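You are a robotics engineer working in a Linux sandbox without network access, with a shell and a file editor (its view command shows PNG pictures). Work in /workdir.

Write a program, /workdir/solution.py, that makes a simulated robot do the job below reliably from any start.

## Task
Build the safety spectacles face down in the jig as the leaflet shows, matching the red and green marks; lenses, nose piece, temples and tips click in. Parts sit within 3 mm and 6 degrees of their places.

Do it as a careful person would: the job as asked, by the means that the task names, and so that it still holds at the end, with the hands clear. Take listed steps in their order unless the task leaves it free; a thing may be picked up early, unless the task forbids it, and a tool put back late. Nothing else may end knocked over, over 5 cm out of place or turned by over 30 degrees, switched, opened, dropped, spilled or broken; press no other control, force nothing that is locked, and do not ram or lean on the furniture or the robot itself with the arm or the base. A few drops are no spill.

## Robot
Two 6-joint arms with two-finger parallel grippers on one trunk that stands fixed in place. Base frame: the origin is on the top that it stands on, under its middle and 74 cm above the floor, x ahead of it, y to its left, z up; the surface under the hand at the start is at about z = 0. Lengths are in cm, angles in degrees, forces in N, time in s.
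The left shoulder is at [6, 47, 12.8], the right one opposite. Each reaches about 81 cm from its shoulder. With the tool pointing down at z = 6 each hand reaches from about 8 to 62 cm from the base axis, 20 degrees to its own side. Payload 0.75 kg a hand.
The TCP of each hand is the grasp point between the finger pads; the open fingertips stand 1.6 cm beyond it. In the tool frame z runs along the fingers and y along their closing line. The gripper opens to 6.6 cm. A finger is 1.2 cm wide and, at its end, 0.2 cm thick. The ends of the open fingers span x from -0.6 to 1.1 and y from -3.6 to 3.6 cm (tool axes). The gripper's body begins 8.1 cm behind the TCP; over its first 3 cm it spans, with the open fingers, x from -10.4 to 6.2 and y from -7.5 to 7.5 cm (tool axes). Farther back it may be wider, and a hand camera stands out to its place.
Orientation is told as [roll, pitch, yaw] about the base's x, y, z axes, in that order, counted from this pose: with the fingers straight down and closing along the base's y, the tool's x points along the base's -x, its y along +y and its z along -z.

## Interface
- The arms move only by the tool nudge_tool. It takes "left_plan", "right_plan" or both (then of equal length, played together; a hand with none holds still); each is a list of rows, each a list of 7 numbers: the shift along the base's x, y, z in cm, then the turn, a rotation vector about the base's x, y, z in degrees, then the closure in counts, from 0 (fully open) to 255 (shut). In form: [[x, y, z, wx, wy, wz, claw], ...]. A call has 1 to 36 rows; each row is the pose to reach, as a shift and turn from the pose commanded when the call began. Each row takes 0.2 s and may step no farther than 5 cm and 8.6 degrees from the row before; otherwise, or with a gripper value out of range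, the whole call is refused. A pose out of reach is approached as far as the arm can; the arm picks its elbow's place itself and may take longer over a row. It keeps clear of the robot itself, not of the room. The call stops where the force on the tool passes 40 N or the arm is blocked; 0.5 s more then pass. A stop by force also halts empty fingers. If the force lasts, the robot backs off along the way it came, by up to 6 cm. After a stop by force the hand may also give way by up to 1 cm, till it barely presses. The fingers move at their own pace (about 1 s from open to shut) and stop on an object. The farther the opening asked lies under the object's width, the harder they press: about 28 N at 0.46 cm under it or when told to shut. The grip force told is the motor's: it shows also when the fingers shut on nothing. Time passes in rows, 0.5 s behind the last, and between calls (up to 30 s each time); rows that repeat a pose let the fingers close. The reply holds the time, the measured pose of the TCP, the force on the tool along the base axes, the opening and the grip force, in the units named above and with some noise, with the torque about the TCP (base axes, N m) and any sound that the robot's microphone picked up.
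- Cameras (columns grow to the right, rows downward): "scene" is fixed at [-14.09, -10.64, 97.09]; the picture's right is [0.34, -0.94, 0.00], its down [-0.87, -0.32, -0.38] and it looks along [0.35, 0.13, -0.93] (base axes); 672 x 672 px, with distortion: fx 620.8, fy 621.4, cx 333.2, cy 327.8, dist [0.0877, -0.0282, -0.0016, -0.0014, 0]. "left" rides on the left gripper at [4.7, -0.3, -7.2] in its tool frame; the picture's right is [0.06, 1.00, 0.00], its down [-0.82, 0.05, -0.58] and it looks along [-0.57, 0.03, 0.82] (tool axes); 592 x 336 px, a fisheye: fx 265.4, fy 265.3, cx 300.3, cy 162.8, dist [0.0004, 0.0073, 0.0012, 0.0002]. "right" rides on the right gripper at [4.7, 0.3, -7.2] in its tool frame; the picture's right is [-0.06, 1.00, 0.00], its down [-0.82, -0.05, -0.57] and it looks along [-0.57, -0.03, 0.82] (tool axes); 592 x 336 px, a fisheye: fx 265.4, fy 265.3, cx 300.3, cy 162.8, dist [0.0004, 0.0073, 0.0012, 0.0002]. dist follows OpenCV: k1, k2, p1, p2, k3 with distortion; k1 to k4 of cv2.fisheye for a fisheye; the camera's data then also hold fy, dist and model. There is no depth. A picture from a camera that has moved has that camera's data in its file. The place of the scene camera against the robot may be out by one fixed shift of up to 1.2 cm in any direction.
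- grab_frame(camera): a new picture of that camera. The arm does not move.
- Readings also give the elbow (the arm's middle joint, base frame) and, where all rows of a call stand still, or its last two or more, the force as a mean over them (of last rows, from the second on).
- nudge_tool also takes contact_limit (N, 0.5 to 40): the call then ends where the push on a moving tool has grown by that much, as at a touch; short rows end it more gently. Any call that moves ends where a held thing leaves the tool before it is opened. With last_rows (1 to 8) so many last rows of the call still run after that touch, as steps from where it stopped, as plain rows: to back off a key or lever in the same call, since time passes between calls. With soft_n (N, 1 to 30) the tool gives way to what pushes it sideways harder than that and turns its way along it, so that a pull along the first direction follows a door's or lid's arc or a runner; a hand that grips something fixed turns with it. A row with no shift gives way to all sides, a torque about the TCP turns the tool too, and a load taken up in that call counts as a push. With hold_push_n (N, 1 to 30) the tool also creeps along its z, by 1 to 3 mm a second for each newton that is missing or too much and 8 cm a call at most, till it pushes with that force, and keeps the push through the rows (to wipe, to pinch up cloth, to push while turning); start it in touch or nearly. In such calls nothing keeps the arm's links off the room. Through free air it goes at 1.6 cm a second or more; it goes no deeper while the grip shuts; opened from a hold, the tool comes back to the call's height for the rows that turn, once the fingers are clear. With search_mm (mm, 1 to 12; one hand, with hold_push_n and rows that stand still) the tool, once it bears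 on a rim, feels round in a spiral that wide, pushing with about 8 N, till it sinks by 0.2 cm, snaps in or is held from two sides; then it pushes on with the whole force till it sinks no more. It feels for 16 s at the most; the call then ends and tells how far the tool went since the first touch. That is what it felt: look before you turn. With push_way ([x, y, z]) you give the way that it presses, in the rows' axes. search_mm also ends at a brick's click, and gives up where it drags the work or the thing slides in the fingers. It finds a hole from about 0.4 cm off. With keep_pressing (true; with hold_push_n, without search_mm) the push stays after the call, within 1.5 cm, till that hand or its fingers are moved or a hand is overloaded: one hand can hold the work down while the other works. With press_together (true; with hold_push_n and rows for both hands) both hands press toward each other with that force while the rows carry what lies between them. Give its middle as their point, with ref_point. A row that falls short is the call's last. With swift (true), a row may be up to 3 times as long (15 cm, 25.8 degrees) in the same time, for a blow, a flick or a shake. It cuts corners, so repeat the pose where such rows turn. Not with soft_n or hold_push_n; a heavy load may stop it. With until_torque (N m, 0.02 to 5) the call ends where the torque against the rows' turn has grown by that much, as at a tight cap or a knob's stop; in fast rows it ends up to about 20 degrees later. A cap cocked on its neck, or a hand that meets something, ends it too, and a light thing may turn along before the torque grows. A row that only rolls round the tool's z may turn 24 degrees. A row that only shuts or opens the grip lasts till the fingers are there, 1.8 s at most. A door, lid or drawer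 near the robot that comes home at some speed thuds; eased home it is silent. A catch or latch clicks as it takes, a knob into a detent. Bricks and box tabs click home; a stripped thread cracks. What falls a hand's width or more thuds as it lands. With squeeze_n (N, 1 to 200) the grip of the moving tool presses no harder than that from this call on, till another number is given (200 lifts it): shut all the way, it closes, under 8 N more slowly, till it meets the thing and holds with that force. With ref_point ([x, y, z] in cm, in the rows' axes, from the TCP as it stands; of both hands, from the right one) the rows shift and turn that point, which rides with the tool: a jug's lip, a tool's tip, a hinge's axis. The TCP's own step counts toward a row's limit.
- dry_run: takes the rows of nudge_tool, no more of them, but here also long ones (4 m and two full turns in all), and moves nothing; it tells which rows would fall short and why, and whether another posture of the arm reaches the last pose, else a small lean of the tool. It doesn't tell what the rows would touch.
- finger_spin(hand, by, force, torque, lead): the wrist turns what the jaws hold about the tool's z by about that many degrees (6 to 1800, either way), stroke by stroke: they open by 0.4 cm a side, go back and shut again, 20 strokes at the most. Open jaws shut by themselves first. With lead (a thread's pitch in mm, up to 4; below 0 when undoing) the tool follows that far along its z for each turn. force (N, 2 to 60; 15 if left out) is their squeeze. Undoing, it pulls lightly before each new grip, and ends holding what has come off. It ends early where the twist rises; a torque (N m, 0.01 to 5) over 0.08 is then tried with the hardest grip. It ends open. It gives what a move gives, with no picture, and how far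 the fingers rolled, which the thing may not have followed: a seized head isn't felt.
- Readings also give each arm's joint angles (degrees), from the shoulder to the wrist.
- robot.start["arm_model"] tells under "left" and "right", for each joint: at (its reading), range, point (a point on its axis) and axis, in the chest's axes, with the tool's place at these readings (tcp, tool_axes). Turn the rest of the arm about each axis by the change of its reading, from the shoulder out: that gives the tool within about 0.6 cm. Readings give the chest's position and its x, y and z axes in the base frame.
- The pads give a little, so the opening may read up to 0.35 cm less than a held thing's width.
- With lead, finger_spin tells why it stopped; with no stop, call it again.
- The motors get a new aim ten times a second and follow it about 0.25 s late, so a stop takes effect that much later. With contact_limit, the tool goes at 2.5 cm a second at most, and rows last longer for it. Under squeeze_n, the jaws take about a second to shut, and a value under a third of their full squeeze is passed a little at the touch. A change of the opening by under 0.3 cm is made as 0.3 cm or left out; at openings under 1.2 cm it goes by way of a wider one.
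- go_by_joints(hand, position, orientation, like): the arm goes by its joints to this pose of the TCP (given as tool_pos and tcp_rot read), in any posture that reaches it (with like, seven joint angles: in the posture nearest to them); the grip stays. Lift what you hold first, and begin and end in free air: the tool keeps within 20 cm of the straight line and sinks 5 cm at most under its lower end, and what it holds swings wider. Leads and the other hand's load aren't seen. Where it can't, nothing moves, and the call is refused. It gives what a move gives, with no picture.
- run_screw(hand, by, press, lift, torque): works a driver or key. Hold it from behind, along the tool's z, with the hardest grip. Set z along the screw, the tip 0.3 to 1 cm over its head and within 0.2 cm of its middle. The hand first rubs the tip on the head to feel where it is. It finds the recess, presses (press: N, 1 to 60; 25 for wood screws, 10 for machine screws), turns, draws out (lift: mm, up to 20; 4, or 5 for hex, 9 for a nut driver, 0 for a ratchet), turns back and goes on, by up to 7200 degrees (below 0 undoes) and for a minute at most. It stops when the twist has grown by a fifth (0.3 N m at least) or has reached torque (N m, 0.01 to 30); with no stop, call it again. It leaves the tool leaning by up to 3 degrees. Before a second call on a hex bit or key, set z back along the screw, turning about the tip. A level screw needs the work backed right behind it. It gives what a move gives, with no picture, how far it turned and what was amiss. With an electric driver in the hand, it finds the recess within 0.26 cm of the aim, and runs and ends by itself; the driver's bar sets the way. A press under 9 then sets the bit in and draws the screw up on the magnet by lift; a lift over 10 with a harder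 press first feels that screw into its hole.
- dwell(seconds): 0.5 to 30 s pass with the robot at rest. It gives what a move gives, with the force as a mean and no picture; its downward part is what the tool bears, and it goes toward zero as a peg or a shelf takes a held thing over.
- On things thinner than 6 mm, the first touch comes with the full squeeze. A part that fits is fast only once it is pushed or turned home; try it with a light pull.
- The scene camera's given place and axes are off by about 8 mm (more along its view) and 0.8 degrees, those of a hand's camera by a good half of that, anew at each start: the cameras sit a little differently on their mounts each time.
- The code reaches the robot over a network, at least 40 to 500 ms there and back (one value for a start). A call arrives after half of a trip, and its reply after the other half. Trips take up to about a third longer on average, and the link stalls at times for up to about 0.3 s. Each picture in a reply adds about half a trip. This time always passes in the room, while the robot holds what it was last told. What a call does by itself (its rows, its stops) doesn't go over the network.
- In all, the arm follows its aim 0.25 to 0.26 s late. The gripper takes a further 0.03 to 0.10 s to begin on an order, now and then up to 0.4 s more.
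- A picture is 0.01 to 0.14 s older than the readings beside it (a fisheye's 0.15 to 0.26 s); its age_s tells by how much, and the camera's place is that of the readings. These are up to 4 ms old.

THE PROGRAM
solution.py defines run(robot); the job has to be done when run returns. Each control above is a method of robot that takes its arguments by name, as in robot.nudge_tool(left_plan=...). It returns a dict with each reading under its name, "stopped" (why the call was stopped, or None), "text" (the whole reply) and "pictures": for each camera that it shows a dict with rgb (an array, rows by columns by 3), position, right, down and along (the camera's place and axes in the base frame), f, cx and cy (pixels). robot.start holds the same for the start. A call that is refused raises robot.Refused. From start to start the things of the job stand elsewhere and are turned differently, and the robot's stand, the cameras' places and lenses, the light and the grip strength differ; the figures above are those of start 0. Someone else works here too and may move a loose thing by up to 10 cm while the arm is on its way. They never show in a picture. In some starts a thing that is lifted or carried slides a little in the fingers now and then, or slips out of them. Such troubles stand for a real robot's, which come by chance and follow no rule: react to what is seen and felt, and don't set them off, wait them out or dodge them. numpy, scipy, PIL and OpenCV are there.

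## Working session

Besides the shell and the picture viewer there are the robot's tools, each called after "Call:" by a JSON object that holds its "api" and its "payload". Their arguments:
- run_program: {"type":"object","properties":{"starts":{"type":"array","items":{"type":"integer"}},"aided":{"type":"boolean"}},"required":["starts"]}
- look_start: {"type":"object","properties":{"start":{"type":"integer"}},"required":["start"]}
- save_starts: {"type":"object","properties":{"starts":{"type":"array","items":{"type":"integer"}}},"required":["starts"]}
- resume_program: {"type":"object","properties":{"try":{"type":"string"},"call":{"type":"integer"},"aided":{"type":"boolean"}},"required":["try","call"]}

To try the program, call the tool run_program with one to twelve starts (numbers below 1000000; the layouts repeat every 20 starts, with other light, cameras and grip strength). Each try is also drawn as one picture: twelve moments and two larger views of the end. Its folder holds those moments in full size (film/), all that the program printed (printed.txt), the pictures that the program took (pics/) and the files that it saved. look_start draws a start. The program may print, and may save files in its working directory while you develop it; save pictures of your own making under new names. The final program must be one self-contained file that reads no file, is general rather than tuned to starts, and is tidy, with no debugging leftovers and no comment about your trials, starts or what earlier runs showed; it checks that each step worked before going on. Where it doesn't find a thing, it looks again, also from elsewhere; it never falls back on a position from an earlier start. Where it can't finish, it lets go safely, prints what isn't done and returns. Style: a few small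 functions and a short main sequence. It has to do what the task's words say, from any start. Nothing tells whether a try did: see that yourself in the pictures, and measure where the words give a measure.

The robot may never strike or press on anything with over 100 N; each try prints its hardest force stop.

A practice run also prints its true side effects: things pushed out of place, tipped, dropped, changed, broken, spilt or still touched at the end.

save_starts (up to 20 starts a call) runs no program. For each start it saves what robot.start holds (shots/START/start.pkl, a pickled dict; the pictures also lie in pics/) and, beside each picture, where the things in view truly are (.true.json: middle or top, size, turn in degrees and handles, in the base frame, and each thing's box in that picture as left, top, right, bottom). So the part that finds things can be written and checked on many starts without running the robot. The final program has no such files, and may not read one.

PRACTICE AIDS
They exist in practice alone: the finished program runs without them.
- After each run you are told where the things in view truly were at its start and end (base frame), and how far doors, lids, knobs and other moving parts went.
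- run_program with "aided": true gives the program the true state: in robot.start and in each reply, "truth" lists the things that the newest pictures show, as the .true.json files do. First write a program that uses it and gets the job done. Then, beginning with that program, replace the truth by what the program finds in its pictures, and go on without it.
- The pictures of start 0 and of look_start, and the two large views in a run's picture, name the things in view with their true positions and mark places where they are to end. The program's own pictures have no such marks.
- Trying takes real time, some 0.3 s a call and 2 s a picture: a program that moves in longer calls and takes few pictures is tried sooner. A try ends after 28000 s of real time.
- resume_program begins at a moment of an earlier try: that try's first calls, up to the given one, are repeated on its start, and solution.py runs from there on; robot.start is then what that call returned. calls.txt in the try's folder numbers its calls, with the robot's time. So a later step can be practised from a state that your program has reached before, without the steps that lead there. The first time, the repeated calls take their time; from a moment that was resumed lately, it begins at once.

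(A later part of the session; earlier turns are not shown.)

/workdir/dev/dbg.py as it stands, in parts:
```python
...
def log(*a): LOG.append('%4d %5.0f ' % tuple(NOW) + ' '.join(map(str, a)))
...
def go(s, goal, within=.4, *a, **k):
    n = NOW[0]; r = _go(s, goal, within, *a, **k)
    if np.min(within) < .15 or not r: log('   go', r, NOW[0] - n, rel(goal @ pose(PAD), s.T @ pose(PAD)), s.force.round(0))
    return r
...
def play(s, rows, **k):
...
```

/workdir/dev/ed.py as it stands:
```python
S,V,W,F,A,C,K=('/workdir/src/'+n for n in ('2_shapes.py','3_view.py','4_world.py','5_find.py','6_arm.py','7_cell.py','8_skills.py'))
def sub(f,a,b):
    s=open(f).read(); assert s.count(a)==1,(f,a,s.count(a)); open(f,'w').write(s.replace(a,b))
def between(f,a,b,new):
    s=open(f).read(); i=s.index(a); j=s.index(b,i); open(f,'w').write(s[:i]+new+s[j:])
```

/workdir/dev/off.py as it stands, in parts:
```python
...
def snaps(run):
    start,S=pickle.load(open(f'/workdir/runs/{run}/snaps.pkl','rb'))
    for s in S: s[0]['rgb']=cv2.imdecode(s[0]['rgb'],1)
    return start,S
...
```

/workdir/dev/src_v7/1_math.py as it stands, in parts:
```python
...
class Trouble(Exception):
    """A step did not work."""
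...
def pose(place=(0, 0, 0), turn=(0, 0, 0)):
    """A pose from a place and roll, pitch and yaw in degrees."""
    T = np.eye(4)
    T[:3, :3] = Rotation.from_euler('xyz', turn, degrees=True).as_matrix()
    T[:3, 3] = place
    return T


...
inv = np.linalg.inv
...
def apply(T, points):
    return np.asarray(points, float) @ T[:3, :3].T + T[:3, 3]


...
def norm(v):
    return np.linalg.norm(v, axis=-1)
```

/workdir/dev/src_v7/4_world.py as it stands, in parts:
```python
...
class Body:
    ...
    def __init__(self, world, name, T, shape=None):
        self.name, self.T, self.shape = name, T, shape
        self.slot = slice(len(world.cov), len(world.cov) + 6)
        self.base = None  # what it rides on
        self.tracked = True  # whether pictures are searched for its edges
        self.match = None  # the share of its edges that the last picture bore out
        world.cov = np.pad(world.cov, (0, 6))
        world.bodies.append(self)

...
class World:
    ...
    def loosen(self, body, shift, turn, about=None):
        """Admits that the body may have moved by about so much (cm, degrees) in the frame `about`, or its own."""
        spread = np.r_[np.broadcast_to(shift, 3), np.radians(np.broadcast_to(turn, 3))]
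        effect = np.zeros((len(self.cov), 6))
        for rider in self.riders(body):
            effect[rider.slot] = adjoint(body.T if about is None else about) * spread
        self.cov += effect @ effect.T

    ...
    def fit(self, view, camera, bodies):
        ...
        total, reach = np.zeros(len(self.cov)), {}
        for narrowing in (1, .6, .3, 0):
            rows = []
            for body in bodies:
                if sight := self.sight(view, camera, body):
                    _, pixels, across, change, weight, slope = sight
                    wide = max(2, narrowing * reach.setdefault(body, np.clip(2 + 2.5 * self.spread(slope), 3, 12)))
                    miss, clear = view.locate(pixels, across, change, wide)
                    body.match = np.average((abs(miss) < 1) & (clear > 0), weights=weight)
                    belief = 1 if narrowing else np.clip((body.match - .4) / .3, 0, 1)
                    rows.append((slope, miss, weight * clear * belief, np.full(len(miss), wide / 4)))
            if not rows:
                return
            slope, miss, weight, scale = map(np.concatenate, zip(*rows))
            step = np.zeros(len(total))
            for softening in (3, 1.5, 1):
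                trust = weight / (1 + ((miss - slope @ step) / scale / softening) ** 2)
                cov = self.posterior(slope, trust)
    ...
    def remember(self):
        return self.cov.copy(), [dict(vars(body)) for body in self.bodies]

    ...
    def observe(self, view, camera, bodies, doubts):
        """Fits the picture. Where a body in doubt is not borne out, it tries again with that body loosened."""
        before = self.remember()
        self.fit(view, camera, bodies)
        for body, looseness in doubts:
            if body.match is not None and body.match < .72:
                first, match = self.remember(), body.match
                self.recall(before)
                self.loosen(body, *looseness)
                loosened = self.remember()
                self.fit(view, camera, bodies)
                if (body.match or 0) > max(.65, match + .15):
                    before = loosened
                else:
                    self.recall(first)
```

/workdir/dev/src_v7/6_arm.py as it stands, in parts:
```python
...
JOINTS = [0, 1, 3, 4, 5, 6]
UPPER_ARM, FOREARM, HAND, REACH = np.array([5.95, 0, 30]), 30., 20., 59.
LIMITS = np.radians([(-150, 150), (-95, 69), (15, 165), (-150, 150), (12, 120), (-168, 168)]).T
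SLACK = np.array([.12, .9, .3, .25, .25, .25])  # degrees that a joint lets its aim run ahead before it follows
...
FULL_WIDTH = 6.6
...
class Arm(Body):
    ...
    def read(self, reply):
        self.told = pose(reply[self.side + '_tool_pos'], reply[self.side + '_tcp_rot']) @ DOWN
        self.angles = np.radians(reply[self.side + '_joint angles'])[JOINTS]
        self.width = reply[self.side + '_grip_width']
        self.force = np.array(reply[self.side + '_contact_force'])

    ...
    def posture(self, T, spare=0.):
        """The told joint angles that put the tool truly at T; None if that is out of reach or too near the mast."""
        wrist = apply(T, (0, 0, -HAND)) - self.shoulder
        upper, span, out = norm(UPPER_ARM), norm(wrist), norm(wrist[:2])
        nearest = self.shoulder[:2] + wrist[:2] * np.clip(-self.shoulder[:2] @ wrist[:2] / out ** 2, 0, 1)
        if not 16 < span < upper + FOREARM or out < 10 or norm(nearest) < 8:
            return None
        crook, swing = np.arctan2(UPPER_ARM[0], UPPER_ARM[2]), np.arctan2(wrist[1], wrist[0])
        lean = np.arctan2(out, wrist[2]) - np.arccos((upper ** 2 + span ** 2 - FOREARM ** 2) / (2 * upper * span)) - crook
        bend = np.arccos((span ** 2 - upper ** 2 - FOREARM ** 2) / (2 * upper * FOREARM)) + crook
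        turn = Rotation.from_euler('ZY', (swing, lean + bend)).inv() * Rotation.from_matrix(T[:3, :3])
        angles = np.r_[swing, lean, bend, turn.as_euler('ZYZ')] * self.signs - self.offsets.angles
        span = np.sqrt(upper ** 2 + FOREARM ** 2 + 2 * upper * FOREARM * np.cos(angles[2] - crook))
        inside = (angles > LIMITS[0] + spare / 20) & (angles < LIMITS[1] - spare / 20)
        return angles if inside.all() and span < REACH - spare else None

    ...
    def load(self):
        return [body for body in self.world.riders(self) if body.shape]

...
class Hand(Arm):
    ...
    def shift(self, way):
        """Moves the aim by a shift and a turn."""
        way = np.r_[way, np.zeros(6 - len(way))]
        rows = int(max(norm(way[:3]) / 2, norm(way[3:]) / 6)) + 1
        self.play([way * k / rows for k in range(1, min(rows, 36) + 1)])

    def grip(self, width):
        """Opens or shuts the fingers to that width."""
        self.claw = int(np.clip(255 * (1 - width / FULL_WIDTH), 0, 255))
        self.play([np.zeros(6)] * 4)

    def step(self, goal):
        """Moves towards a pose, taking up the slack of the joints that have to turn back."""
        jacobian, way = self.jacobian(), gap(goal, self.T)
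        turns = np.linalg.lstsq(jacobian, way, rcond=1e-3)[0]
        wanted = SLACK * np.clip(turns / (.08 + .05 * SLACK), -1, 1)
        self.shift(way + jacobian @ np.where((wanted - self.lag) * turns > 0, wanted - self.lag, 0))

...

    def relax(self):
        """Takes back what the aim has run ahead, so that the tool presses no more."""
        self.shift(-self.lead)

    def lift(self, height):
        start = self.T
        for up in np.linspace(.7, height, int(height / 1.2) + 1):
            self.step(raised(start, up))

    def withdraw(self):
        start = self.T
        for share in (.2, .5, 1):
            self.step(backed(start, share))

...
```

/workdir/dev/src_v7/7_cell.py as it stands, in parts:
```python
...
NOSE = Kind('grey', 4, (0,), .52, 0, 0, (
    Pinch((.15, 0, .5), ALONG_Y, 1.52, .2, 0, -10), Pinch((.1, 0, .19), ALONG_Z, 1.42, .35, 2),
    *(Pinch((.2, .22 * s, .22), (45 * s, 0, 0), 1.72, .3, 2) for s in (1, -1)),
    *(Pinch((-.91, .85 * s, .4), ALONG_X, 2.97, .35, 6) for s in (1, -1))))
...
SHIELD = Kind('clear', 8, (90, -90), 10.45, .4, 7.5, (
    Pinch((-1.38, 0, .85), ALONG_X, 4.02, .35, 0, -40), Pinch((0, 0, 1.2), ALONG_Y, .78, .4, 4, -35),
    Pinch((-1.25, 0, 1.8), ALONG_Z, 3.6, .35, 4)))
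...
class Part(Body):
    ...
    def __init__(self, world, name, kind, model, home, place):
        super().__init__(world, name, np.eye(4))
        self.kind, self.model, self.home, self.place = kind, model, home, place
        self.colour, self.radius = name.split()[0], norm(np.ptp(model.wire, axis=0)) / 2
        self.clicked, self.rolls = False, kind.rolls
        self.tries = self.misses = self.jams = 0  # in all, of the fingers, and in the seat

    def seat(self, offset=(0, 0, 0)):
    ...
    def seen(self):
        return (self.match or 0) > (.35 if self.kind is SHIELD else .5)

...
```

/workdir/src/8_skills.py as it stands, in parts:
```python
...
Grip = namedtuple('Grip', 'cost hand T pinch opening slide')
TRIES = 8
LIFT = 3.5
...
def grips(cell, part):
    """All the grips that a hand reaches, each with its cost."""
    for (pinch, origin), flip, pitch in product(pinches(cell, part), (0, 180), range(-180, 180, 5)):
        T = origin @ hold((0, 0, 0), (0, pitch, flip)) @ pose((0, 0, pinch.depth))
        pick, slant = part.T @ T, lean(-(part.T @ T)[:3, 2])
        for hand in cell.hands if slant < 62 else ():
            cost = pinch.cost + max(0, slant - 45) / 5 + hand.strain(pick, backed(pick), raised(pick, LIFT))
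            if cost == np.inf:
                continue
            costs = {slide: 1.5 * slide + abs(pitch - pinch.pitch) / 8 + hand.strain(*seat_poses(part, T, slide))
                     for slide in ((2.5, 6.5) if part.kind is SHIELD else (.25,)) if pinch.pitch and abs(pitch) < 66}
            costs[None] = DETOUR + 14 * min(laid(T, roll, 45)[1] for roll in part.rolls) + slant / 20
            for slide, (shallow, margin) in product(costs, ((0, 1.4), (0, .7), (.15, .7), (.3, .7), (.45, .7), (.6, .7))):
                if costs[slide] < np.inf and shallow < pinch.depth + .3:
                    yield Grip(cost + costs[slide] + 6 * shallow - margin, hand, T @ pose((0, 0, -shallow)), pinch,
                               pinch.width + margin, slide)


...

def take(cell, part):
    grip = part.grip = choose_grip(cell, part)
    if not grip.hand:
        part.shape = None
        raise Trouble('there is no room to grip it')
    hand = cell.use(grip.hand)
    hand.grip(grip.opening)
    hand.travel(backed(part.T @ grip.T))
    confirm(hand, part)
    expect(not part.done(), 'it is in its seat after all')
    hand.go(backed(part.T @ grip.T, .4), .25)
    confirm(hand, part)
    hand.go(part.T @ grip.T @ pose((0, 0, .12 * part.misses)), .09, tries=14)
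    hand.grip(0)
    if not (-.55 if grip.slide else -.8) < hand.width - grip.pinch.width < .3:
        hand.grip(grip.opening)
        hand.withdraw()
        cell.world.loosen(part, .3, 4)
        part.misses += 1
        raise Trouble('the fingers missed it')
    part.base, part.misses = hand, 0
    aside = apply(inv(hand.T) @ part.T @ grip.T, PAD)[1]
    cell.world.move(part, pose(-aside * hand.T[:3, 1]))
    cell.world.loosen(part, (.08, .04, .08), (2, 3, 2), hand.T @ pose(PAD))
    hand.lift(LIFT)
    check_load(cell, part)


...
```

```bash
cd /workdir; sed -n '262,300p;355,430p' runs/035_start75/log.txt | cut -c1-230; echo ------; sed -n '100,118p' runs/035_start64/log.txt | cut -c1-230
```

```text
 656   933   take redshi [ -3.32 -24.29   0.69   0.6    1.41  -0.38] (err [ 0.12  0.34 -0.33] tilt 0 yaw -88.0 z 7.0) inhand [-0.38 -0.2  -0.22 -2.13  1.42  1.89] grip right direct w4.02 open 5.4 [ -1.4   0.2   0.6   0.  -40.   90
 661   955    look 133 r 0.1s redshi:0.79  |redshi moved [ 0.07 -0.2   0.18 -1.6  -0.81  4.8 ]
 673   964     sink 11 off [-0.1  -0.13  2.12] F [-1. -2.  3.] lead [ 0.73  0.47 -5.02]
 676   967     sink 3 off [-0.09 -0.16  3.7 ] F [ 0. -1.  2.] lead [ 0.14  0.25 -0.58]
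 681   972   set_down redshi [-19.1  -39.47  -0.9  -84.65   5.35 115.48] (err [ 0.17 -0.3   3.42] tilt 90 yaw -67.0 z 0.3)
 681   972 END redshi False [-19.1  -39.47  -0.9  -84.65   5.35 115.48] (err [ 0.17 -0.3   3.42] tilt 90 yaw -67.0 z 0.3) frame [ 0.01 -0.07  0.05 -0.04  0.23 -0.44] (err [-0.28  0.13  0.04] tilt 0 yaw -91.0 z 3.6)
 681   972 MARK redshi1
 684   982   face r True far 17 az -64 el 70
 685   982    look 134 r 0.5s ben:1.00 
 687   992   face r True far 17 az 20 el 39
 688   992    look 135 r 0.0s  
 689   997   face r True far 17 az -38 el 39
 690   997    look 136 r 0.4s ben:1.00 
 690   997   recognise (array([ 12.31, -24.83,   0.27, -86.1 ,  -5.8 , 115.15]), '0.97') redshi [-19.17 -39.4   -0.86 -84.68   5.21 115.71] (err [ 0.09 -0.24  3.45] tilt 90 yaw -67.0 z 0.3)
 690   997    look 137 r 0.0s redshi:1.00 
 690   997    look 138 r 0.0s redshi:1.00 
 690   997    look 139 r 0.0s redshi:0.99 
 690   997    look 140 r 0.0s redshi:0.51 
 690   997    look 141 r 0.0s redshi:0.50 
 690   997    look 142 r 0.0s redshi:0.42 
 690   997    look 143 r 0.0s redshi:0.38 
 690   997    look 144 r 0.0s redshi:0.41 
 690   997    look 145 r 0.0s redshi:0.23 
 690   997    look 146 r 0.0s redshi:0.24 
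 690   997    look 147 r 0.0s redshi:0.40 
 690   997    look 148 r 0.0s redshi:0.31 
 690   997    look 149 r 0.0s redshi:0.12 
 690   997    look 150 r 0.0s redshi:0.30 
 690   997    look 151 r 0.0s redshi:0.11 
 690   997   examine True redshi [-18.89 -39.33  -3.87 -90.68  -6.88 113.63] (err [ 0.26 -0.14 -0.04] tilt 90 yaw -67.0 z 0.3) [ 12.29 -24.98   3.  ]
 696  1015    look 152 r 0.6s ben:1.00 redshi:0.95  |redshi moved [ 0.06  0.01  0.04  0.36 -0.43  1.8 ]
 698  1017    look 153 r 0.5s redshi:0.94  |redshi moved [-0.04  0.13  0.03  0.99 -0.    0.7 ]
 702  1020    go True 4 [-0.07 -0.05 -0.02  0.18 -0.07 -0.04] [ 2.  2. -3.]
 703  1022    !! None stopped in row 2 (right hand): the force on the tool passed its limit at 61 N (the readings are from after the stop); the commanded pose is now the measured one
 707  1027   take TROUBLE the fingers missed it
 707  1027 TROUBLE red side shield the fingers missed it
 707  1027 END redshi False [-18.9  -39.32  -3.91 -89.2   -4.33 114.05] (err [-0.04  0.96  0.02] tilt 90 yaw -67.0 z 0.3) frame [ 0.01 -0.06  0.05 -0.04  0.23 -0.45] (err [-0.29  0.11  0.04] tilt 0 yaw -91.0 z 3.6)
 707  1027   recover redshi [-18.9  -39.32  -3.91 -89.2   -4.33 114.05] (err [-0.04  0.96  0.02] tilt 90 yaw -67.0 z 0.3)
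 707  1027 MARK redshi2
 782  1157    look 185 r 0.0s redshi:0.98 
 782  1157    look 186 r 0.0s redshi:0.57 
 782  1157    look 187 r 0.0s redshi:0.53 
 782  1157    look 188 r 0.0s redshi:0.45 
 782  1157    look 189 r 0.0s redshi:0.32 
 782  1157    look 190 r 0.0s redshi:0.40 
 782  1157    look 191 r 0.0s redshi:0.40 
 782  1157    look 192 r 0.0s redshi:0.21 
 782  1157    look 193 r 0.0s redshi:0.35 
 782  1157    look 194 r 0.0s redshi:0.32 
 782  1157    look 195 r 0.0s redshi:0.21 
 782  1157    look 196 r 0.0s redshi:0.16 
 782  1157    look 197 r 0.0s redshi:0.24 
 782  1157   examine True redshi [-21.82 -30.72  -3.92 -90.61  -4.81 113.17] (err [ 0.26 -0.18 -0.01] tilt 90 yaw -68.0 z 0.3) [  9.44 -16.25   1.  ]
 788  1178    look 198 r 0.2s redshi:0.96  |redshi moved [-0.38  0.12  0.14  0.68 -0.1   0.87]
 790  1180    look 199 r 0.1s redshi:0.94  |redshi moved [ 0.06  0.02 -0.01  0.5  -0.14  0.18]
 792  1181    go False 2 [-0.13  0.05 -0.33  0.28  0.15 -0.18] [-7. -8. 19.]
 794  1184    !! None stopped in row 1 (right hand): the force on the tool passed its limit at 92 N (the readings are from after the stop); the commanded pose is now the measured one
 796  1186   take TROUBLE it slipped out of the fingers
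 796  1186 TROUBLE red side shield it slipped out of the fingers
 796  1186 END redshi False [-21.79 -31.17  -0.52 -89.42  -3.8  113.4 ] (err [-0.86  0.75  0.34] tilt 93 yaw -91.0 z 3.4) frame [ 0.01 -0.06  0.05 -0.04  0.23 -0.45] (err [-0.32  0.06  0.03] tilt 0 yaw -91.0 z 3.6)
 800  1190   recover redshi [-21.8  -31.14  -0.42 -89.43  -3.96 113.32] (err [-0.87  0.88 -2.66] tilt 93 yaw -92.0 z 6.5)
 800  1190 MARK redshi5
 802  1198   face r True far 18 az -39 el 70
 803  1198    look 200 r 0.3s ben:0.77 fra:0.84 
 805  1205   face r True far 17 az -81 el 39
 806  1205    look 201 r 0.5s ben:0.92 
 808  1215   face r True far 17 az -2 el 38
 809  1215    look 202 r 0.0s  
 809  1215   recognise (array([ 11.8 , -16.63,   0.45, -84.51,  -7.04,  66.67]), '0.94') redshi [-21.81 -31.18  -0.43 -89.4   -4.21 113.26] (err [-0.87 -1.75  3.53] tilt 90 yaw -112.0 z 0.3)
 809  1215    look 203 r 0.0s redshi:0.94 
 809  1215    look 204 r 0.0s redshi:0.96 
 809  1215    look 205 r 0.0s redshi:1.00 
 809  1215    look 206 r 0.0s redshi:0.46 
 809  1215    look 207 r 0.0s redshi:0.44 
 809  1215    look 208 r 0.0s redshi:0.47 
 809  1215    look 209 r 0.0s redshi:0.30 
 809  1215    look 210 r 0.0s redshi:0.28 
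 809  1215    look 211 r 0.0s redshi:0.39 
 809  1215    look 212 r 0.0s redshi:0.26 
 809  1215    look 213 r 0.0s redshi:0.13 
 809  1215    look 214 r 0.0s redshi:0.37 
 809  1215    look 215 r 0.0s redshi:0.22 
 809  1215    look 216 r 0.0s redshi:0.28 
 809  1215    look 217 r 0.0s redshi:0.24 
 809  1215   examine True redshi [-19.62 -31.06  -3.82 -90.63  -5.96  69.07] (err [ 0.23 -0.3   0.04] tilt 90 yaw -112.0 z 0.3) [  9.6  -16.68   3.  ]
 814  1232    look 218 r 0.1s ben:0.82 fra:1.00 redshi:0.96  |redshi moved [-0.11  0.25  0.01  0.74  0.15  0.52]
 816  1233    look 219 r 0.1s ben:0.78 redshi:0.94  |redshi moved [ 0.04 -0.   -0.01  0.41  0.04  0.15]
 818  1235    go False 2 [ 0.02 -0.13 -0.18  0.2   0.43 -0.53] [-4. -2. 10.]
 819  1237    !! None stopped in row 4 (right hand): the held thing left the tool; the commanded pose is now the measured one
 819  1237   take TROUBLE it slipped out of the fingers
 819  1237 TROUBLE red side shield it slipped out of the fingers
 819  1237 END redshi False [-19.65 -31.02  -3.93 -89.47  -5.6   68.89] (err [-0.2   0.64 -0.02] tilt 93 yaw -134.0 z 0.3) frame [ 0.01 -0.06  0.05 -0.05  0.23 -0.45] (err [-0.31  0.07  0.03] tilt 0 yaw -91.0 z 3.6)
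 819  1237   recover redshi [-19.65 -31.02  -3.93 -89.47  -5.6   68.89] (err [-0.2   0.64 -0.02] tilt 93 yaw -134.0 z 0.3)
 819  1237 MARK redshi6
 823  1241    look 220 r 0.4s ben:0.71 redshi:0.98  |redshi moved [-0.74 -0.16 -0.59  1.24 -2.75  0.62]
 826  1244    look 221 r 0.1s ben:0.86 redshi:0.94  |redshi moved [-0.06  0.04 -0.02 -0.23 -0.06  0.02]
 829  1246    go False 3 [ 0.13  0.11 -0.01  0.13  0.14 -0.2 ] [-3.  0. 12.]
 830  1248    !! thud stopped in row 4 (right hand): the held thing left the tool; the commanded pose is now the measured one
 830  1248   take TROUBLE it slipped out of the fingers
 830  1248 TROUBLE red side shield it slipped out of the fingers
 830  1248 END redshi False [-19.39 -31.93  -3.92 -88.6   -4.87  71.43] (err [0.18 1.03 0.03] tilt 90 yaw -112.0 z 0.3) frame [ 0.01 -0.06  0.05 -0.04  0.23 -0.45] (err [-0.31  0.07  0.04] tilt 0 yaw -91.0 z 3.6)
 830  1248   recover redshi [-19.39 -31.93  -3.92 -88.6   -4.87  71.43] (err [0.18 1.03 0.03] tilt 90 yaw -112.0 z 0.3)
 830  1248 MARK redshi7
 833  1252    look 222 r 0.4s ben:0.85 redshi:0.99  |redshi moved [-1.11 -0.11 -0.24  0.75 -1.97  0.21]
 835  1254    look 223 r 0.1s ben:0.88 redshi:0.93  |redshi moved [-0.02  0.05 -0.08  0.37 -0.06  0.12]
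 838  1256    go False 3 [ 0.21  0.26 -0.2  -0.57  0.54 -1.31] [ 1. -2. -2.]
 843  1263   take TROUBLE the fingers missed it
 843  1263 TROUBLE red side shield the fingers missed it
 843  1263 END redshi False [-19.49 -33.02  -3.97 -87.81  -4.64  73.33] (err [0.5  1.26 0.01] tilt 90 yaw -108.0 z 0.3) frame [ 0.01 -0.06  0.05 -0.05  0.23 -0.45] (err [-0.3   0.07  0.04] tilt 0 yaw -91.0 z 3.6)
 843  1263   recover redshi [-19.49 -33.02  -3.97 -87.81  -4.64  73.33] (err [0.5  1.26 0.01] tilt 90 yaw -108.0 z 0.3)
 846  1276 FINAL fra True [ 0.01 -0.06  0.05 -0.05  0.23 -0.45]
 846  1276 FINAL redlen True [-0.01 -0.03 -0.05  0.02 -0.04 -0.04]
 846  1276 FINAL grelen True [-0.01  0.03 -0.05 -0.3  -0.12 -0.33]
 846  1276 FINAL nospie True [ 0.    0.    0.05 -0.11  0.56 -0.23]
 846  1276 FINAL gretem True [-0.03  0.01 -0.01  0.07  0.56  0.54]
------
 184   270    look 58 l 0.0s grelen:0.31 
 184   270    look 59 l 0.0s grelen:0.28 
 184   270    look 60 l 0.0s grelen:0.19 
 184   270    look 61 l 0.0s grelen:0.50 
 184   270    look 62 l 0.0s grelen:0.37 
 184   270    look 63 l 0.0s grelen:0.22 
 184   270    look 64 l 0.0s grelen:0.27 
 184   270    look 65 l 0.0s grelen:0.34 
 184   270   examine True grelen [  5.73  26.8   -1.29 -17.11  -2.87   9.03] (err [ 0.26 -0.09 -0.01] tilt 17 yaw -81.0 z 2.3) [32.24 31.66  2.56]
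 187   278    look 66 l 0.6s ben:0.98 fra:0.96 grelen:1.00  |grelen moved [-0.    0.05  0.   -0.15 -0.34  0.79]
 189   279    look 67 l 0.5s ben:0.95 fra:0.96 grelen:0.96  |grelen moved [-0.12 -0.   -0.29  0.18  0.24 -0.02]
 193   283    go False 4 [ 0.07 -0.18  0.08  0.29 -0.11  0.79] [-8.  7. 15.]
 194   284    !! None stopped in row 1 (left hand): the force on the tool passed its limit at 52 N (the readings are from after the stop); the commanded pose is now the measured one
 198   287    look 68 l 0.5s ben:0.98 fra:0.94 grelen:0.93  |grelen moved [ 0.02 -0.09  0.27  0.43 -3.44  1.28] |fra moved [-0.11  0.06  0.49 -0.03 -0.07 -0.46]
 198   287   take grelen [  4.95  26.68   2.03 -16.93  -5.54  11.55] (err [ 0.26 -0.01 -0.19] tilt 17 yaw -80.0 z 5.8) inhand [ 0.23  0.12  0.4   5.01 -0.8   0.26] grip left direct w3.89 open 5.3 [ -0.   -0.    0.3   0.  -15.  -90
 206   312   face r True far 26 az -140 el 38
 208   313    look 69 l 0.3s ben:0.98 fra:1.00 grelen:0.81  |grelen moved [-0.    0.01  0.01  0.13 -0.53  0.2 ] |fra moved [ 0.1   0.19 -0.09 -0.03 -0.14  0.11]
 209   313    look 70 r 0.4s ben:0.87 fra:0.92 redlen:0.55 grelen:1.00  |grelen moved [-0.03  0.07 -0.01  0.56  0.16  0.13] |fra moved [-0.05  0.02 -0.07 -0.01  0.08  0.03]
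 214   318     sink 4 off [ 0.06  0.02 -0.02] F [ 0. -0.  2.] lead [ 0.08  0.28 -1.66]
```

```bash
cd /workdir; cat > /tmp/c.py <<'E'
import pickle,sys,numpy as np
np.set_printoptions(precision=2,suppress=True,linewidth=200)
run=sys.argv[1]; C=pickle.load(open(f'runs/{run}/calls.pkl','rb'))
a,b=map(int,sys.argv[2:4])
for n,k,kw,r,_ in C:
    if a<=n<=b and k=='nudge_tool':
        s=[x for x in kw if x.endswith('_plan')][0][:-5]
        print(n,len(kw[s+'_plan']),np.array(kw[s+'_plan'][-1]),'pos',r[s+'_tool_pos'],r[s+'_tcp_rot'],'F',r[s+'_contact_force'],'w',r[s+'_grip_width'],r[s+'_finger_force'],(r['stopped'] or '')[:90])
E
python /tmp/c.py 035_start75 699 707; python /tmp/c.py 035_start75 790 797; python /tmp/c.py 035_start64 189 197; python /tmp/c.py 035_start75 816 820
```

```text
699 1 [-0.03 -0.   -1.73 -1.04  0.92  0.03 72.  ] pos [12.34, -26.56, 1.83] [5.5, 1.7, 23.5] F [0.4, -1.2, 7.7] w 4.79 0.8 
700 1 [ 0.41  0.4   0.81  1.44 -0.98  0.24 72.  ] pos [12.36, -26.56, 1.83] [5.4, 1.7, 23.1] F [-3.0, -0.4, -0.3] w 4.75 0.1 
701 1 [ 0.15  0.02  0.15  0.04 -0.07  0.36 72.  ] pos [12.73, -26.63, 1.95] [5.2, 1.6, 24.0] F [-0.5, 0.1, -3.3] w 4.77 0.0 
702 1 [-0.37 -0.12 -0.17  0.07  0.33 -0.77 72.  ] pos [12.58, -26.57, 1.97] [5.2, 1.6, 23.5] F [2.1, 2.1, -3.0] w 4.77 0.1 
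703 4 [  0.   0.   0.   0.   0.   0. 255.] pos [12.46, -26.35, 2.18] [5.7, 1.5, 23.0] F [-1.9, 1.9, 12.5] w 1.51 6.5 stopped in row 2 (right hand): the force on the tool passed its limit at 61 N (the reading
704 4 [ 0.  0.  0.  0.  0.  0. 72.] pos [12.45, -26.31, 2.2] [5.9, 1.6, 23.0] F [-1.1, 0.9, 0.5] w 4.7 0.0 
705 1 [ 0.23  0.23  1.26  0.92 -0.35 -0.22 72.  ] pos [12.63, -26.64, 2.59] [5.1, 1.8, 22.9] F [-1.0, -0.3, -4.0] w 4.7 0.1 
706 1 [-0.12  0.24  1.6   0.81  0.18 -0.07 72.  ] pos [12.6, -26.4, 4.16] [6.0, 1.6, 23.0] F [-0.6, 1.5, -3.8] w 4.7 0.0 
707 2 [ 0.1  -0.14  2.02 -0.17 -0.26  0.23 72.  ] pos [12.66, -26.53, 6.15] [5.6, 1.6, 22.9] F [1.0, 0.1, -4.1] w 4.7 0.1 
791 1 [ 0.51  0.58 -1.19 -0.15  0.7  -0.05 72.  ] pos [8.13, -19.23, 1.41] [-4.4, 37.8, -160.4] F [-10.0, -13.0, 23.3] w 4.81 3.3 
792 1 [-0.19 -0.34  0.26  0.    0.    0.   72.  ] pos [8.13, -19.24, 1.4] [-4.2, 37.8, -160.1] F [-6.6, -8.0, 19.0] w 4.77 2.4 
793 4 [  0.   0.   0.   0.   0.   0. 255.] pos [8.25, -19.51, 1.36] [-3.7, 38.0, -160.0] F [-8.3, -8.5, 19.2] w 3.61 31.8 
794 1 [ -0.     0.16   1.16   0.84   0.13  -0.24 255.  ] pos [8.33, -19.19, 1.75] [-3.9, 38.4, -159.2] F [-1.6, 3.7, 6.4] w 1.3 6.5 stopped in row 1 (right hand): the force on the tool passed its limit at 92 N (the reading
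795 2 [ -0.22  -0.04   2.19   0.58   0.62  -0.93 255.  ] pos [8.25, -19.69, 3.13] [-3.1, 37.9, -160.1] F [0.5, 0.2, -4.0] w 1.2 31.1 
796 1 [  0.01   0.11   1.68   0.36   0.27   0.18 255.  ] pos [8.13, -19.51, 4.79] [-3.6, 37.7, -159.9] F [0.6, 0.8, -4.2] w 1.2 31.0 
797 4 [  0.   0.   0.   0.   0.   0. 255.] pos [8.12, -19.48, 4.89] [-3.8, 37.7, -160.1] F [0.7, -0.5, -3.8] w 1.2 30.3 
190 1 [-0.03 -0.68 -1.81  0.13  0.09 -0.71 50.  ] pos [30.69, 35.51, 3.19] [0.5, -31.4, -80.2] F [-2.2, 5.3, 10.0] w 5.31 0.6 
191 1 [ 0.15 -0.09  0.18 -0.14 -0.13 -0.6  50.  ] pos [30.69, 35.5, 3.19] [0.5, -31.3, -80.3] F [-5.6, 4.9, 8.6] w 5.31 0.5 
192 1 [ 0.26  0.    0.15 -0.27 -0.3   0.19 50.  ] pos [30.71, 35.47, 3.19] [0.7, -31.5, -81.1] F [-8.7, 6.4, 12.0] w 5.37 1.8 
193 1 [-0.34  0.09 -0.25  0.    0.    0.   50.  ] pos [30.73, 35.46, 3.2] [1.0, -31.6, -81.5] F [-8.0, 7.3, 14.7] w 5.42 3.4 
194 4 [  0.   0.   0.   0.   0.   0. 255.] pos [30.23, 35.34, 3.14] [-0.6, -31.8, -80.5] F [2.9, -1.2, 0.3] w 4.18 0.0 stopped in row 1 (left hand): the force on the tool passed its limit at 52 N (the readings
195 1 [  0.26  -0.02   1.19  -0.06  -0.9   -0.1  255.  ] pos [29.93, 35.39, 3.64] [-1.0, -31.5, -80.7] F [1.1, -0.6, -4.6] w 3.77 31.2 
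196 1 [  0.25   0.05   1.55   0.05  -0.36   0.18 255.  ] pos [30.18, 35.42, 5.14] [-1.1, -31.5, -80.8] F [-0.2, -1.1, -4.7] w 3.77 30.7 
197 1 [  0.01  -0.05   1.54   0.06  -0.33  -0.03 255.  ] pos [30.25, 35.44, 6.61] [-0.6, -31.5, -80.9] F [-0.1, 0.1, -4.8] w 3.77 30.9 
817 1 [ 0.65 -0.27 -1.38  0.05  0.52 -0.02 72.  ] pos [9.26, -17.46, 1.4] [-3.9, 38.3, 155.6] F [-7.0, 2.5, 16.6] w 4.79 0.7 
818 1 [-0.14  0.13  0.27  0.    0.    0.   72.  ] pos [9.25, -17.46, 1.4] [-3.8, 38.4, 155.9] F [-3.9, -1.7, 10.1] w 4.77 0.6 
819 4 [  0.   0.   0.   0.   0.   0. 255.] pos [9.43, -17.0, 1.74] [-4.9, 38.8, 156.3] F [1.7, 0.9, 3.5] w 1.22 33.1 stopped in row 4 (right hand): the held thing left the tool; the commanded pose is now the
820 4 [ 0.  0.  0.  0.  0.  0. 72.] pos [9.33, -17.11, 1.71] [-4.7, 38.6, 155.9] F [1.2, 0.8, 1.5] w 4.7 0.2 
```

```bash
cd /workdir; cat > /tmp/t.py <<'E'
import re,glob,numpy as np
rows=[]
for f in sorted(glob.glob('runs/03[2-5]_*/log.txt')):
    L=open(f).read().split('\n'); last=None; mark=None
    for l in L:
        x=l.split()
        if len(x)<3: continue
        if x[2]=='MARK': mark=x[3]; last=None
        if x[2]=='go':
            v=re.findall(r'\[([^\]]*)\]',l); last=(x[3],np.array(v[0].split(),float),np.array(v[1].split(),float))
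        if x[2]=='take' and last:
            rows.append((f[5:16],mark,x[3]=='TROUBLE' and ' '.join(x[4:]),*last)); last=None
F=np.array([np.linalg.norm(r[5]) for r in rows]); print(len(F),np.percentile(F,[50,80,90,95,99]))
off=np.array([np.linalg.norm(r[4][:3]) for r in rows]); print(np.percentile(off,[50,80,90,95,99]))
for r,f,o in zip(rows,F,off):
    if f>9 or o>.3 or r[2]: print(r[0],r[1],r[2],r[3],r[4][:3],r[5])
E
python /tmp/t.py
```

```text
392 [ 3.60555128  5.09901951  7.54318247 10.87866262 16.82794437]
[0.08888016 0.11445523 0.17552007 0.33413755 1.3209966 ]
032_start43 nospie0 False False [ 0.16 -0.15 -0.17] [-6. -5. 11.]
032_start46 redlen1 the fingers missed it False [ 0.16 -0.23 -0.62] [-2.  3.  0.]
032_start46 redlen5 False False [ 0.11  0.01 -0.33] [-0.  0.  9.]
032_start46 redlen6 the fingers missed it False [ 0.31  0.05 -0.01] [-2.  3. -0.]
032_start47 redlen1 False False [-0.02 -0.03 -0.13] [-3.  1.  9.]
032_start47 grelen0 False False [ 0.19  0.11 -0.13] [-4.  4.  9.]
032_start47 nospie0 the fingers missed it True [-0.02  0.03 -0.04] [5. 6. 0.]
032_start47 nospie1 the fingers missed it True [ 0.03 -0.05 -0.  ] [1. 0. 2.]
032_start47 nospie2 the fingers missed it True [-0.03  0.04 -0.04] [2. 1. 3.]
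032_start47 nospie3 the fingers missed it True [ 0.01 -0.01 -0.01] [1. 1. 2.]
032_start47 nospie4 the fingers missed it True [0.05 0.07 0.08] [ 5.  7. -0.]
032_start47 nospie5 the fingers missed it True [ 0.01  0.1  -0.07] [2. 1. 1.]
032_start48 nospie0 the fingers missed it True [-0.03  0.01 -0.01] [-6. -4.  0.]
032_start48 greshi0 the fingers missed it True [-0.06 -0.05 -0.02] [-1.  0. -3.]
032_start48 redshi0 the fingers missed it True [0.11 0.03 0.  ] [-2. -2.  0.]
032_start48 redtip0 the fingers missed it True [-0.03 -0.03 -0.09] [-3.  0. -2.]
032_start48 redtip1 the fingers missed it True [0.   0.03 0.1 ] [-1. -0. -4.]
032_start48 gretip0 the fingers missed it True [ 0.   -0.03  0.01] [-2.  0. -2.]
032_start51 grelen1 the fingers missed it False [-0.92  0.6  -1.85] [-4. -7. -1.]
032_start52 grelen0 the fingers missed it False [ 0.01 -0.28 -0.22] [-1.  1. -2.]
032_start52 grelen1 False False [-0.29 -0.02 -0.27] [-1.  5.  8.]
032_start54 greshi0 False False [ 0.07  0.05 -0.02] [-2. -7.  8.]
032_start54 redshi0 False False [-0.18 -0.3  -0.17] [-3. -2.  4.]
032_start56 redshi0 False False [-0.26  0.03 -0.03] [-2. -7.  9.]
032_start56 redtip0 the fingers missed it False [-0.01 -0.82 -0.85] [-2. -3. -1.]
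032_start57 fra2 the fingers missed it True [0.06 0.06 0.  ] [1. 1. 1.]
032_start57 fra3 the fingers missed it False [-0.09  0.   -0.31] [-1.  3.  4.]
032_start57 fra4 the fingers missed it True [-0.06 -0.06 -0.02] [-12.  -0.   0.]
032_start57 redtem2 the fingers missed it False [ 0.19  0.03 -0.24] [-2. -2.  9.]
032_start57 redtem4 False True [ 0.06 -0.05 -0.04] [-1.  9.  0.]
032_start58 redlen2 the fingers missed it False [ 0.17 -0.09 -0.1 ] [-1.  3. 13.]
032_start58 redlen3 the fingers missed it False [-0.08  0.08 -0.15] [ 1. -2. 12.]
032_start58 redlen4 the fingers missed it False [-0.68  0.27 -1.49] [-2.  4. -2.]
032_start58 redlen5 the fingers missed it False [-0.54  0.23 -1.53] [-2.  4. -1.]
033_start46 redlen1 False True [ 0.03 -0.08 -0.03] [-8.  9. 10.]
033_start46 redshi0 False False [ 0.03 -0.22 -0.02] [ -4. -10.  13.]
033_start48 redshi0 False True [-0.05 -0.06  0.06] [-6. -7.  8.]
033_start56 redshi0 False False [-0.08  0.15 -0.31] [-1. -0. -3.]
033_start57 greshi0 False True [-0.07 -0.07  0.01] [-5. -8.  7.]
033_start57 redshi0 False False [-0.11  0.07 -0.02] [-2.  9. 10.]
033_start58 redlen1 False False [ 0.01 -0.02 -0.09] [ 1.  2. 16.]
033_start58 redtem4 the fingers missed it True [-0.03 -0.   -0.04] [-1.  5. -4.]
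033_start58 redtem5 False False [ 0.14 -0.16 -0.09] [-1. -7.  7.]
033_start58 redtem7 the fingers missed it False [ 0.01 -0.05 -0.07] [ 0. -6. 16.]
034_start43 nospiep False False [ 0.05  0.03 -0.08] [-3. -7. 15.]
035_start62 redshi0 False False [-0.43 -0.32 -0.44] [-2. -1. -1.]
035_start64 grelen0 False False [ 0.07 -0.18  0.08] [-8.  7. 15.]
035_start70 grelen1 the fingers missed it False [-0.3   0.27 -0.71] [-5.  6. -1.]
035_start70 grelen2 the fingers missed it False [-0.53  0.52 -0.94] [-4.  5. -0.]
035_start70 grelen3 the fingers missed it False [-0.54  0.55 -1.04] [-4.  6. -0.]
035_start70 grelen4 the fingers missed it False [-0.57  0.49 -1.4 ] [-3.  6. -0.]
035_start70 grelen5 the fingers missed it False [-0.41  0.08 -1.18] [-4.  6. -0.]
035_start70 grelen6 False False [ 0.05  0.15 -0.64] [-4.  4.  3.]
035_start71 greshi0 False False [-0.02 -0.09 -0.15] [-4. -8.  9.]
035_start71 redshi0 False False [-0.16 -0.22 -0.35] [-1. -2.  7.]
035_start75 redshi1 the fingers missed it True [-0.07 -0.05 -0.02] [ 2.  2. -3.]
035_start75 redshi2 False False [ 0.1  -0.03 -0.08] [-1. -0. 16.]
035_start75 redshi4 it slipped out of the fingers False [-0.13  0.05 -0.33] [-7. -8. 19.]
035_start75 redshi5 it slipped out of the fingers False [ 0.02 -0.13 -0.18] [-4. -2. 10.]
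035_start75 redshi6 it slipped out of the fingers False [ 0.13  0.11 -0.01] [-3.  0. 12.]
035_start75 redshi7 the fingers missed it False [ 0.21  0.26 -0.2 ] [ 1. -2. -2.]
035_start79 redshi0 False True [-0.03 -0.05 -0.08] [-5. -8.  7.]
```

```bash
cd /workdir; cat > /tmp/r.py <<'E'
import pickle,glob,numpy as np,re
np.set_printoptions(precision=2,suppress=True,linewidth=200)
out=[]
for d in sorted(glob.glob('runs/03[45]_*')):
    C={c[0]:c for c in pickle.load(open(d+'/calls.pkl','rb'))}
    L=open(d+'/log.txt').read().split('\n')
    for i,l in enumerate(L):
        x=l.split()
        if len(x)>3 and x[2] in('plug',):
            n=int(x[0]); c0,c1=C[n],C.get(n+1)
            if not c1 or c1[1]!='nudge_tool' or c0[1]!='nudge_tool': continue
            s=[k for k in c1[2] if k.endswith('_plan')][0][:-5]
            heard=any(C[m][3].get('heard') for m in range(n-2,n+1))
            if not heard: continue
            way=np.array(c1[2][s+'_plan'][-1][:3]); p0,p1=(np.array(c[3][s+'_tool_pos']) for c in (c0,c1))
            out.append((np.linalg.norm(way),d[5:],x[3],way,p1-p0,np.array(c0[3][s+'_contact_force']),np.array(c1[3][s+'_contact_force'])))
out.sort(key=lambda r:r[0])
print(len(out))
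for r in out[::2]: print('%.2f'%r[0],*r[1:])
E
python /tmp/r.py
```

```text
75
0.00 034_start43 r [-0. -0. -0.] [-0.01  0.    0.01] [-0.9 -1.   3.4] [-0.9 -1.3  1.9]
0.00 034_start46 r [-0. -0. -0.] [0.   0.01 0.01] [ 0.  -1.1  5.1] [-0.5 -1.4  1.4]
0.00 034_start58 r [-0. -0. -0.] [0. 0. 0.] [2.  3.8 3.4] [1.2 4.5 3.8]
0.53 034_start57 r [-0.09  0.27  0.44] [-0.01 -0.04  0.06] [ 2.2  2.5 10.1] [-3.7 -8.7 -1.5]
0.68 035_start69 r [0.1  0.26 0.62] [-0.05 -0.03 -0.01] [-0.7  0.5  5.8] [-1.6 -4.   1. ]
0.73 035_start70 r [0.34 0.24 0.6 ] [ 0.01 -0.03  0.01] [-0.5  2.6 12.8] [-1.  -5.4  2.1]
0.88 035_start64 r [0.24 0.   0.84] [-0.11 -0.08  0.13] [2.5 4.8 5.6] [-3.2 -6.1  1.2]
0.88 035_start63 r [-0.07  0.31  0.82] [-0.03 -0.15  0.02] [-2.1  0.6 12.1] [-0.3 -1.6  5.1]
0.91 035_start74 r [0.24 0.26 0.84] [0.01 0.01 0.03] [-0.6  2.1 11.7] [-1.7 -8.6  1.2]
0.94 035_start74 r [0.01 0.23 0.91] [0.01 0.   0.  ] [1.2 0.4 9.5] [ 0.7 -0.8  5.5]
0.96 035_start64 l [ 0.3  -0.41  0.82] [ 0.01 -0.03  0.02] [-3.2  2.1 13. ] [-0.4  6.7  2.6]
1.01 034_start56 r [0.34 0.46 0.83] [-0.05  0.06  0.03] [-0.5  3.6  9.6] [-1.3 -6.3 -0.4]
1.02 034_start57 r [0.18 0.2  0.98] [ 0.   -0.09  0.04] [-2.8  1.1 14.8] [-1.2 -5.2  2.1]
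1.05 035_start71 r [0.43 0.34 0.9 ] [-0.03  0.04  0.  ] [ 1.1 -3.  11.4] [-3.6 -6.5 -0.2]
1.08 035_start73 r [0.17 0.13 1.05] [ 0.03 -0.07  0.03] [1.3 1.3 7.7] [-2.  -0.2  0.9]
1.12 035_start62 r [ 0.28 -0.07  1.08] [-0.08 -0.08  0.04] [0.7 3.9 6.3] [-0.9 -2.8 -0.8]
1.15 034_start52 l [ 0.14 -0.34  1.08] [-0.04  0.11  0.03] [-1.9 -2.1 18.9] [-0.6  5.4  2.5]
1.20 034_start58 r [0.42 0.39 1.05] [-0.05 -0.17  0.04] [ 1.8  1.9 14.7] [-2.1 -4.8  2. ]
1.21 035_start63 r [-0.07  0.29  1.17] [ 0.09 -0.04  0.01] [0.7 0.2 8.8] [-4.6 -2.2  3.7]
1.27 035_start79 r [0.39 0.14 1.2 ] [-0.02 -0.13  0.03] [-1.6 -0.8 13.6] [-0.1 -2.8  0.9]
1.30 035_start62 r [0.26 0.19 1.26] [ 0.04 -0.05  0.01] [ 1.7  0.1 11.9] [-2.9  0.4  6.1]
1.34 035_start74 r [0.38 0.25 1.26] [0.03 0.   0.04] [0.8 1.6 7.6] [-2.7 -3.1  1.6]
1.43 035_start75 r [0.27 0.14 1.4 ] [ 0.04 -0.01  0.03] [-4.4 -2.9 16.3] [-2.  -5.6  0.1]
1.46 035_start70 r [-0.02  0.41  1.4 ] [-0.14 -0.07  0.26] [ 2.9  6.  11.9] [-2.8 -3.7 -1.4]
1.49 035_start79 r [0.14 0.41 1.43] [0.05 0.   0.04] [ 2.7  1.7 12.7] [0.1 0.1 6.3]
1.57 035_start79 r [-0.12  0.31  1.53] [-0.05 -0.04  0.04] [2.1 3.2 9.1] [0.1 2.8 3.4]
1.60 035_start69 r [0.03 0.44 1.54] [-0.04 -0.09 -0.03] [ 1.   0.8 13.8] [-2.4 -2.2  3. ]
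1.62 034_start56 l [ 0.13 -0.45  1.55] [-0.06  0.1   0.07] [ 4.1 -3.2 21. ] [-3.8  6.1  1.4]
1.66 035_start61 r [0.36 0.18 1.61] [ 0.06 -0.08 -0.01] [ 1.9  0.5 10. ] [-3.8 -2.2  0. ]
1.85 035_start64 r [-0.27  0.4   1.78] [-0.07 -0.09  0.  ] [ 1.3  1.5 11.2] [-2.  -1.   2.7]
1.87 035_start62 r [0.09 0.27 1.85] [ 0.   -0.07  0.01] [ 1.7  2.2 10. ] [0.5 2.8 2.2]
1.98 035_start69 r [-0.13  0.5   1.91] [ 0.   -0.11  0.06] [ 2.2  4.4 13.1] [-3.5 -0.6  1. ]
2.13 034_start52 r [0.52 0.94 1.84] [-0.08  0.05  0.04] [ 3.7  6.  13.8] [-2.1 -3.7 -0.6]
2.43 035_start62 r [0.2  0.52 2.36] [-0.06 -0.02  0.31] [ 0.1  0.8 19.8] [-2.1 -3.7 -1.6]
2.50 035_start61 l [-0.17 -0.69  2.4 ] [-0.17  0.16  0.77] [-1.4 -1.1 18.1] [-2.8  5.3 -2. ]
2.64 035_start61 r [0.3  0.37 2.6 ] [-0.21 -0.15  1.09] [ 3.8  5.2 11.8] [-5.1 -7.6 -0.8]
2.94 035_start63 r [0.48 0.25 2.89] [-0.17 -0.14  0.71] [ 2.5  1.7 18.7] [-4.2 -9.3 -1.7]
6.07 035_start61 r [-0.03  0.2   6.06] [-0.16 -0.38  0.67] [ 0.6  6.2 16.3] [-2.8 -1.5 -2.3]
```

```bash
cd /workdir; python - <<'E'
import pickle,numpy as np,glob
s=pickle.load(open('runs/035_start75/snaps.pkl','rb'))[0]
print(s['arm_model']['right']['range'])
Q=[]
for d in glob.glob('runs/035_*'):
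    for c in pickle.load(open(d+'/calls.pkl','rb')):
        r=c[3]
        for side in('left','right'):
            if side+'_joint angles' in r: Q.append(r[side+'_joint angles'])
Q=np.array(Q); print(np.percentile(Q,[0,.1,1,99,99.9,100],axis=0).round(1))
E
```

```text
[[-175.0, 175.0], [-104.0, 70.0], [0.0, 0.0], [2.0, 178.0], [-175.0, 175.0], [-105.0, 126.0], [-175.0, 175.0]]
[[-4.120e+01 -4.550e+01  0.000e+00  3.500e+01 -6.470e+01  1.490e+01
  -1.665e+02]
 [-1.160e+01 -2.900e+01  0.000e+00  4.210e+01 -6.460e+01  1.500e+01
  -1.562e+02]
 [ 1.000e-01 -2.840e+01  0.000e+00  4.830e+01 -6.080e+01  2.120e+01
  -1.375e+02]
 [ 9.040e+01  4.700e+01  0.000e+00  1.443e+02  7.330e+01  1.120e+02
   1.097e+02]
 [ 1.169e+02  4.990e+01  0.000e+00  1.560e+02  8.780e+01  1.140e+02
   1.380e+02]
 [ 1.233e+02  5.020e+01  0.000e+00  1.600e+02  9.480e+01  1.140e+02
   1.490e+02]]
```

```bash
cd /workdir; cat > /tmp/e.py <<'E'
exec(open('/workdir/dev/ed.py').read())
# A
sub(W,"""        self.match = None  # the share of its edges that the last picture bore out
""","""        self.match, self.proof = None, 0  # the share of its edges that the last picture bore out, and how many those were
""")
sub(W,"""                    body.match = np.average((abs(miss) < 1) & (clear > 0), weights=weight)
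""","""                    body.proof = weight @ ((abs(miss) < 1) & (clear > 0))
                    body.match = body.proof / weight.sum()
""")
sub(W,"first, match = self.remember(), body.match","first, match, proof = self.remember(), body.match, body.proof")
sub(W,"if (body.match or 0) > max(.65, match + .15):","if (body.match or 0) > max(.65, match + .15) and body.proof > 1.15 * proof + 3:")
# B
sub(A,"30., 20., 59.","30., 20., 59.8")
sub(A,"[(-150, 150), (-95, 69), (15, 165), (-150, 150), (12, 120), (-168, 168)]","[(-154, 154), (-99, 69), (15, 159), (-154, 154), (8, 125), (-173, 173)]")
sub(A,"(angles > LIMITS[0] + spare / 20) & (angles < LIMITS[1] - spare / 20)","(angles > LIMITS[0] + spare / 8) & (angles < LIMITS[1] - spare / 8)")
sub(A,"span < REACH - spare else","span < REACH - 1.8 * spare else")
# C, F
between(A,"    def grip(self, width):","    def step(",'''    def grip(self, width, force=200):
        """Opens or shuts the fingers to that width, with no more than that force."""
        self.claw = int(np.clip(255 * (1 - width / FULL_WIDTH), 0, 255))
        self.play([np.zeros(6)] * 4, squeeze_n=force)

''')
between(A,"    def relax(self):","    def lift(",'''    def relax(self):
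        """Takes back what the aim has run ahead, so that the tool presses no more; friction holds part of a long lead."""
        self.shift(-self.lead * min(1, .5 + .6 / (norm(self.lead) + 1e-9)))
        self.ease()

    def ease(self):
        """Gives way to whatever the tool bears hard on."""
        for _ in range(3):
            if norm(self.force) > 13:
                self.shift(self.force / 40)

''')
# D, E
sub(C,"(.35 if self.kind is SHIELD else .5)","(.34 if self.kind in (SHIELD, NOSE) else .5)")
sub(C,"""        self.tries = self.misses = self.jams = 0  # in all, of the fingers, and in the seat
""","""        self.tries = self.jams = 0  # in all, and failed ones in the seat
        self.missed = []  # the grips that have failed since it was last taken
""")
sub(K,"TRIES = 8","TRIES = 12")
sub(K,"""            if cost == np.inf:
                continue
""","""            if cost == np.inf:
                continue
            cost += 6 * sum(missed.pinch is pinch and missed.T[:3, 2] @ T[:3, 2] > .97 for missed in part.missed)
""")
between(K,"    hand.go(part.T @ grip.T @ pose((0, 0, .12 * part.misses))","    aside = apply(inv(hand.T)",'''    hand.go(part.T @ grip.T @ pose((0, 0, .12 * (len(part.missed) % 3))), .09, tries=14)
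    part.missed.append(grip)
    if not close_on(hand, grip):
        hand.grip(grip.opening)
        hand.withdraw()
        cell.world.loosen(part, .3, 4)
        raise Trouble('the fingers missed it')
    part.base, part.missed = hand, []
''')
sub(K,"def take(cell, part):",'''def close_on(hand, grip):
    """Shuts the fingers gently, and hard only if they have the part right and it is to go to its seat; True if they have it."""
    hand.ease()
    hand.grip(0, 10)
    if grip.slide and abs(hand.width - grip.pinch.width) < .6:
        hand.grip(0)
    return (-.55 if grip.slide else -.8) < hand.width - grip.pinch.width < .3


def take(cell, part):''')
E
python /tmp/e.py; grep -n "misses" src/*.py dev/dbg.py
```

```text
(no output)
```

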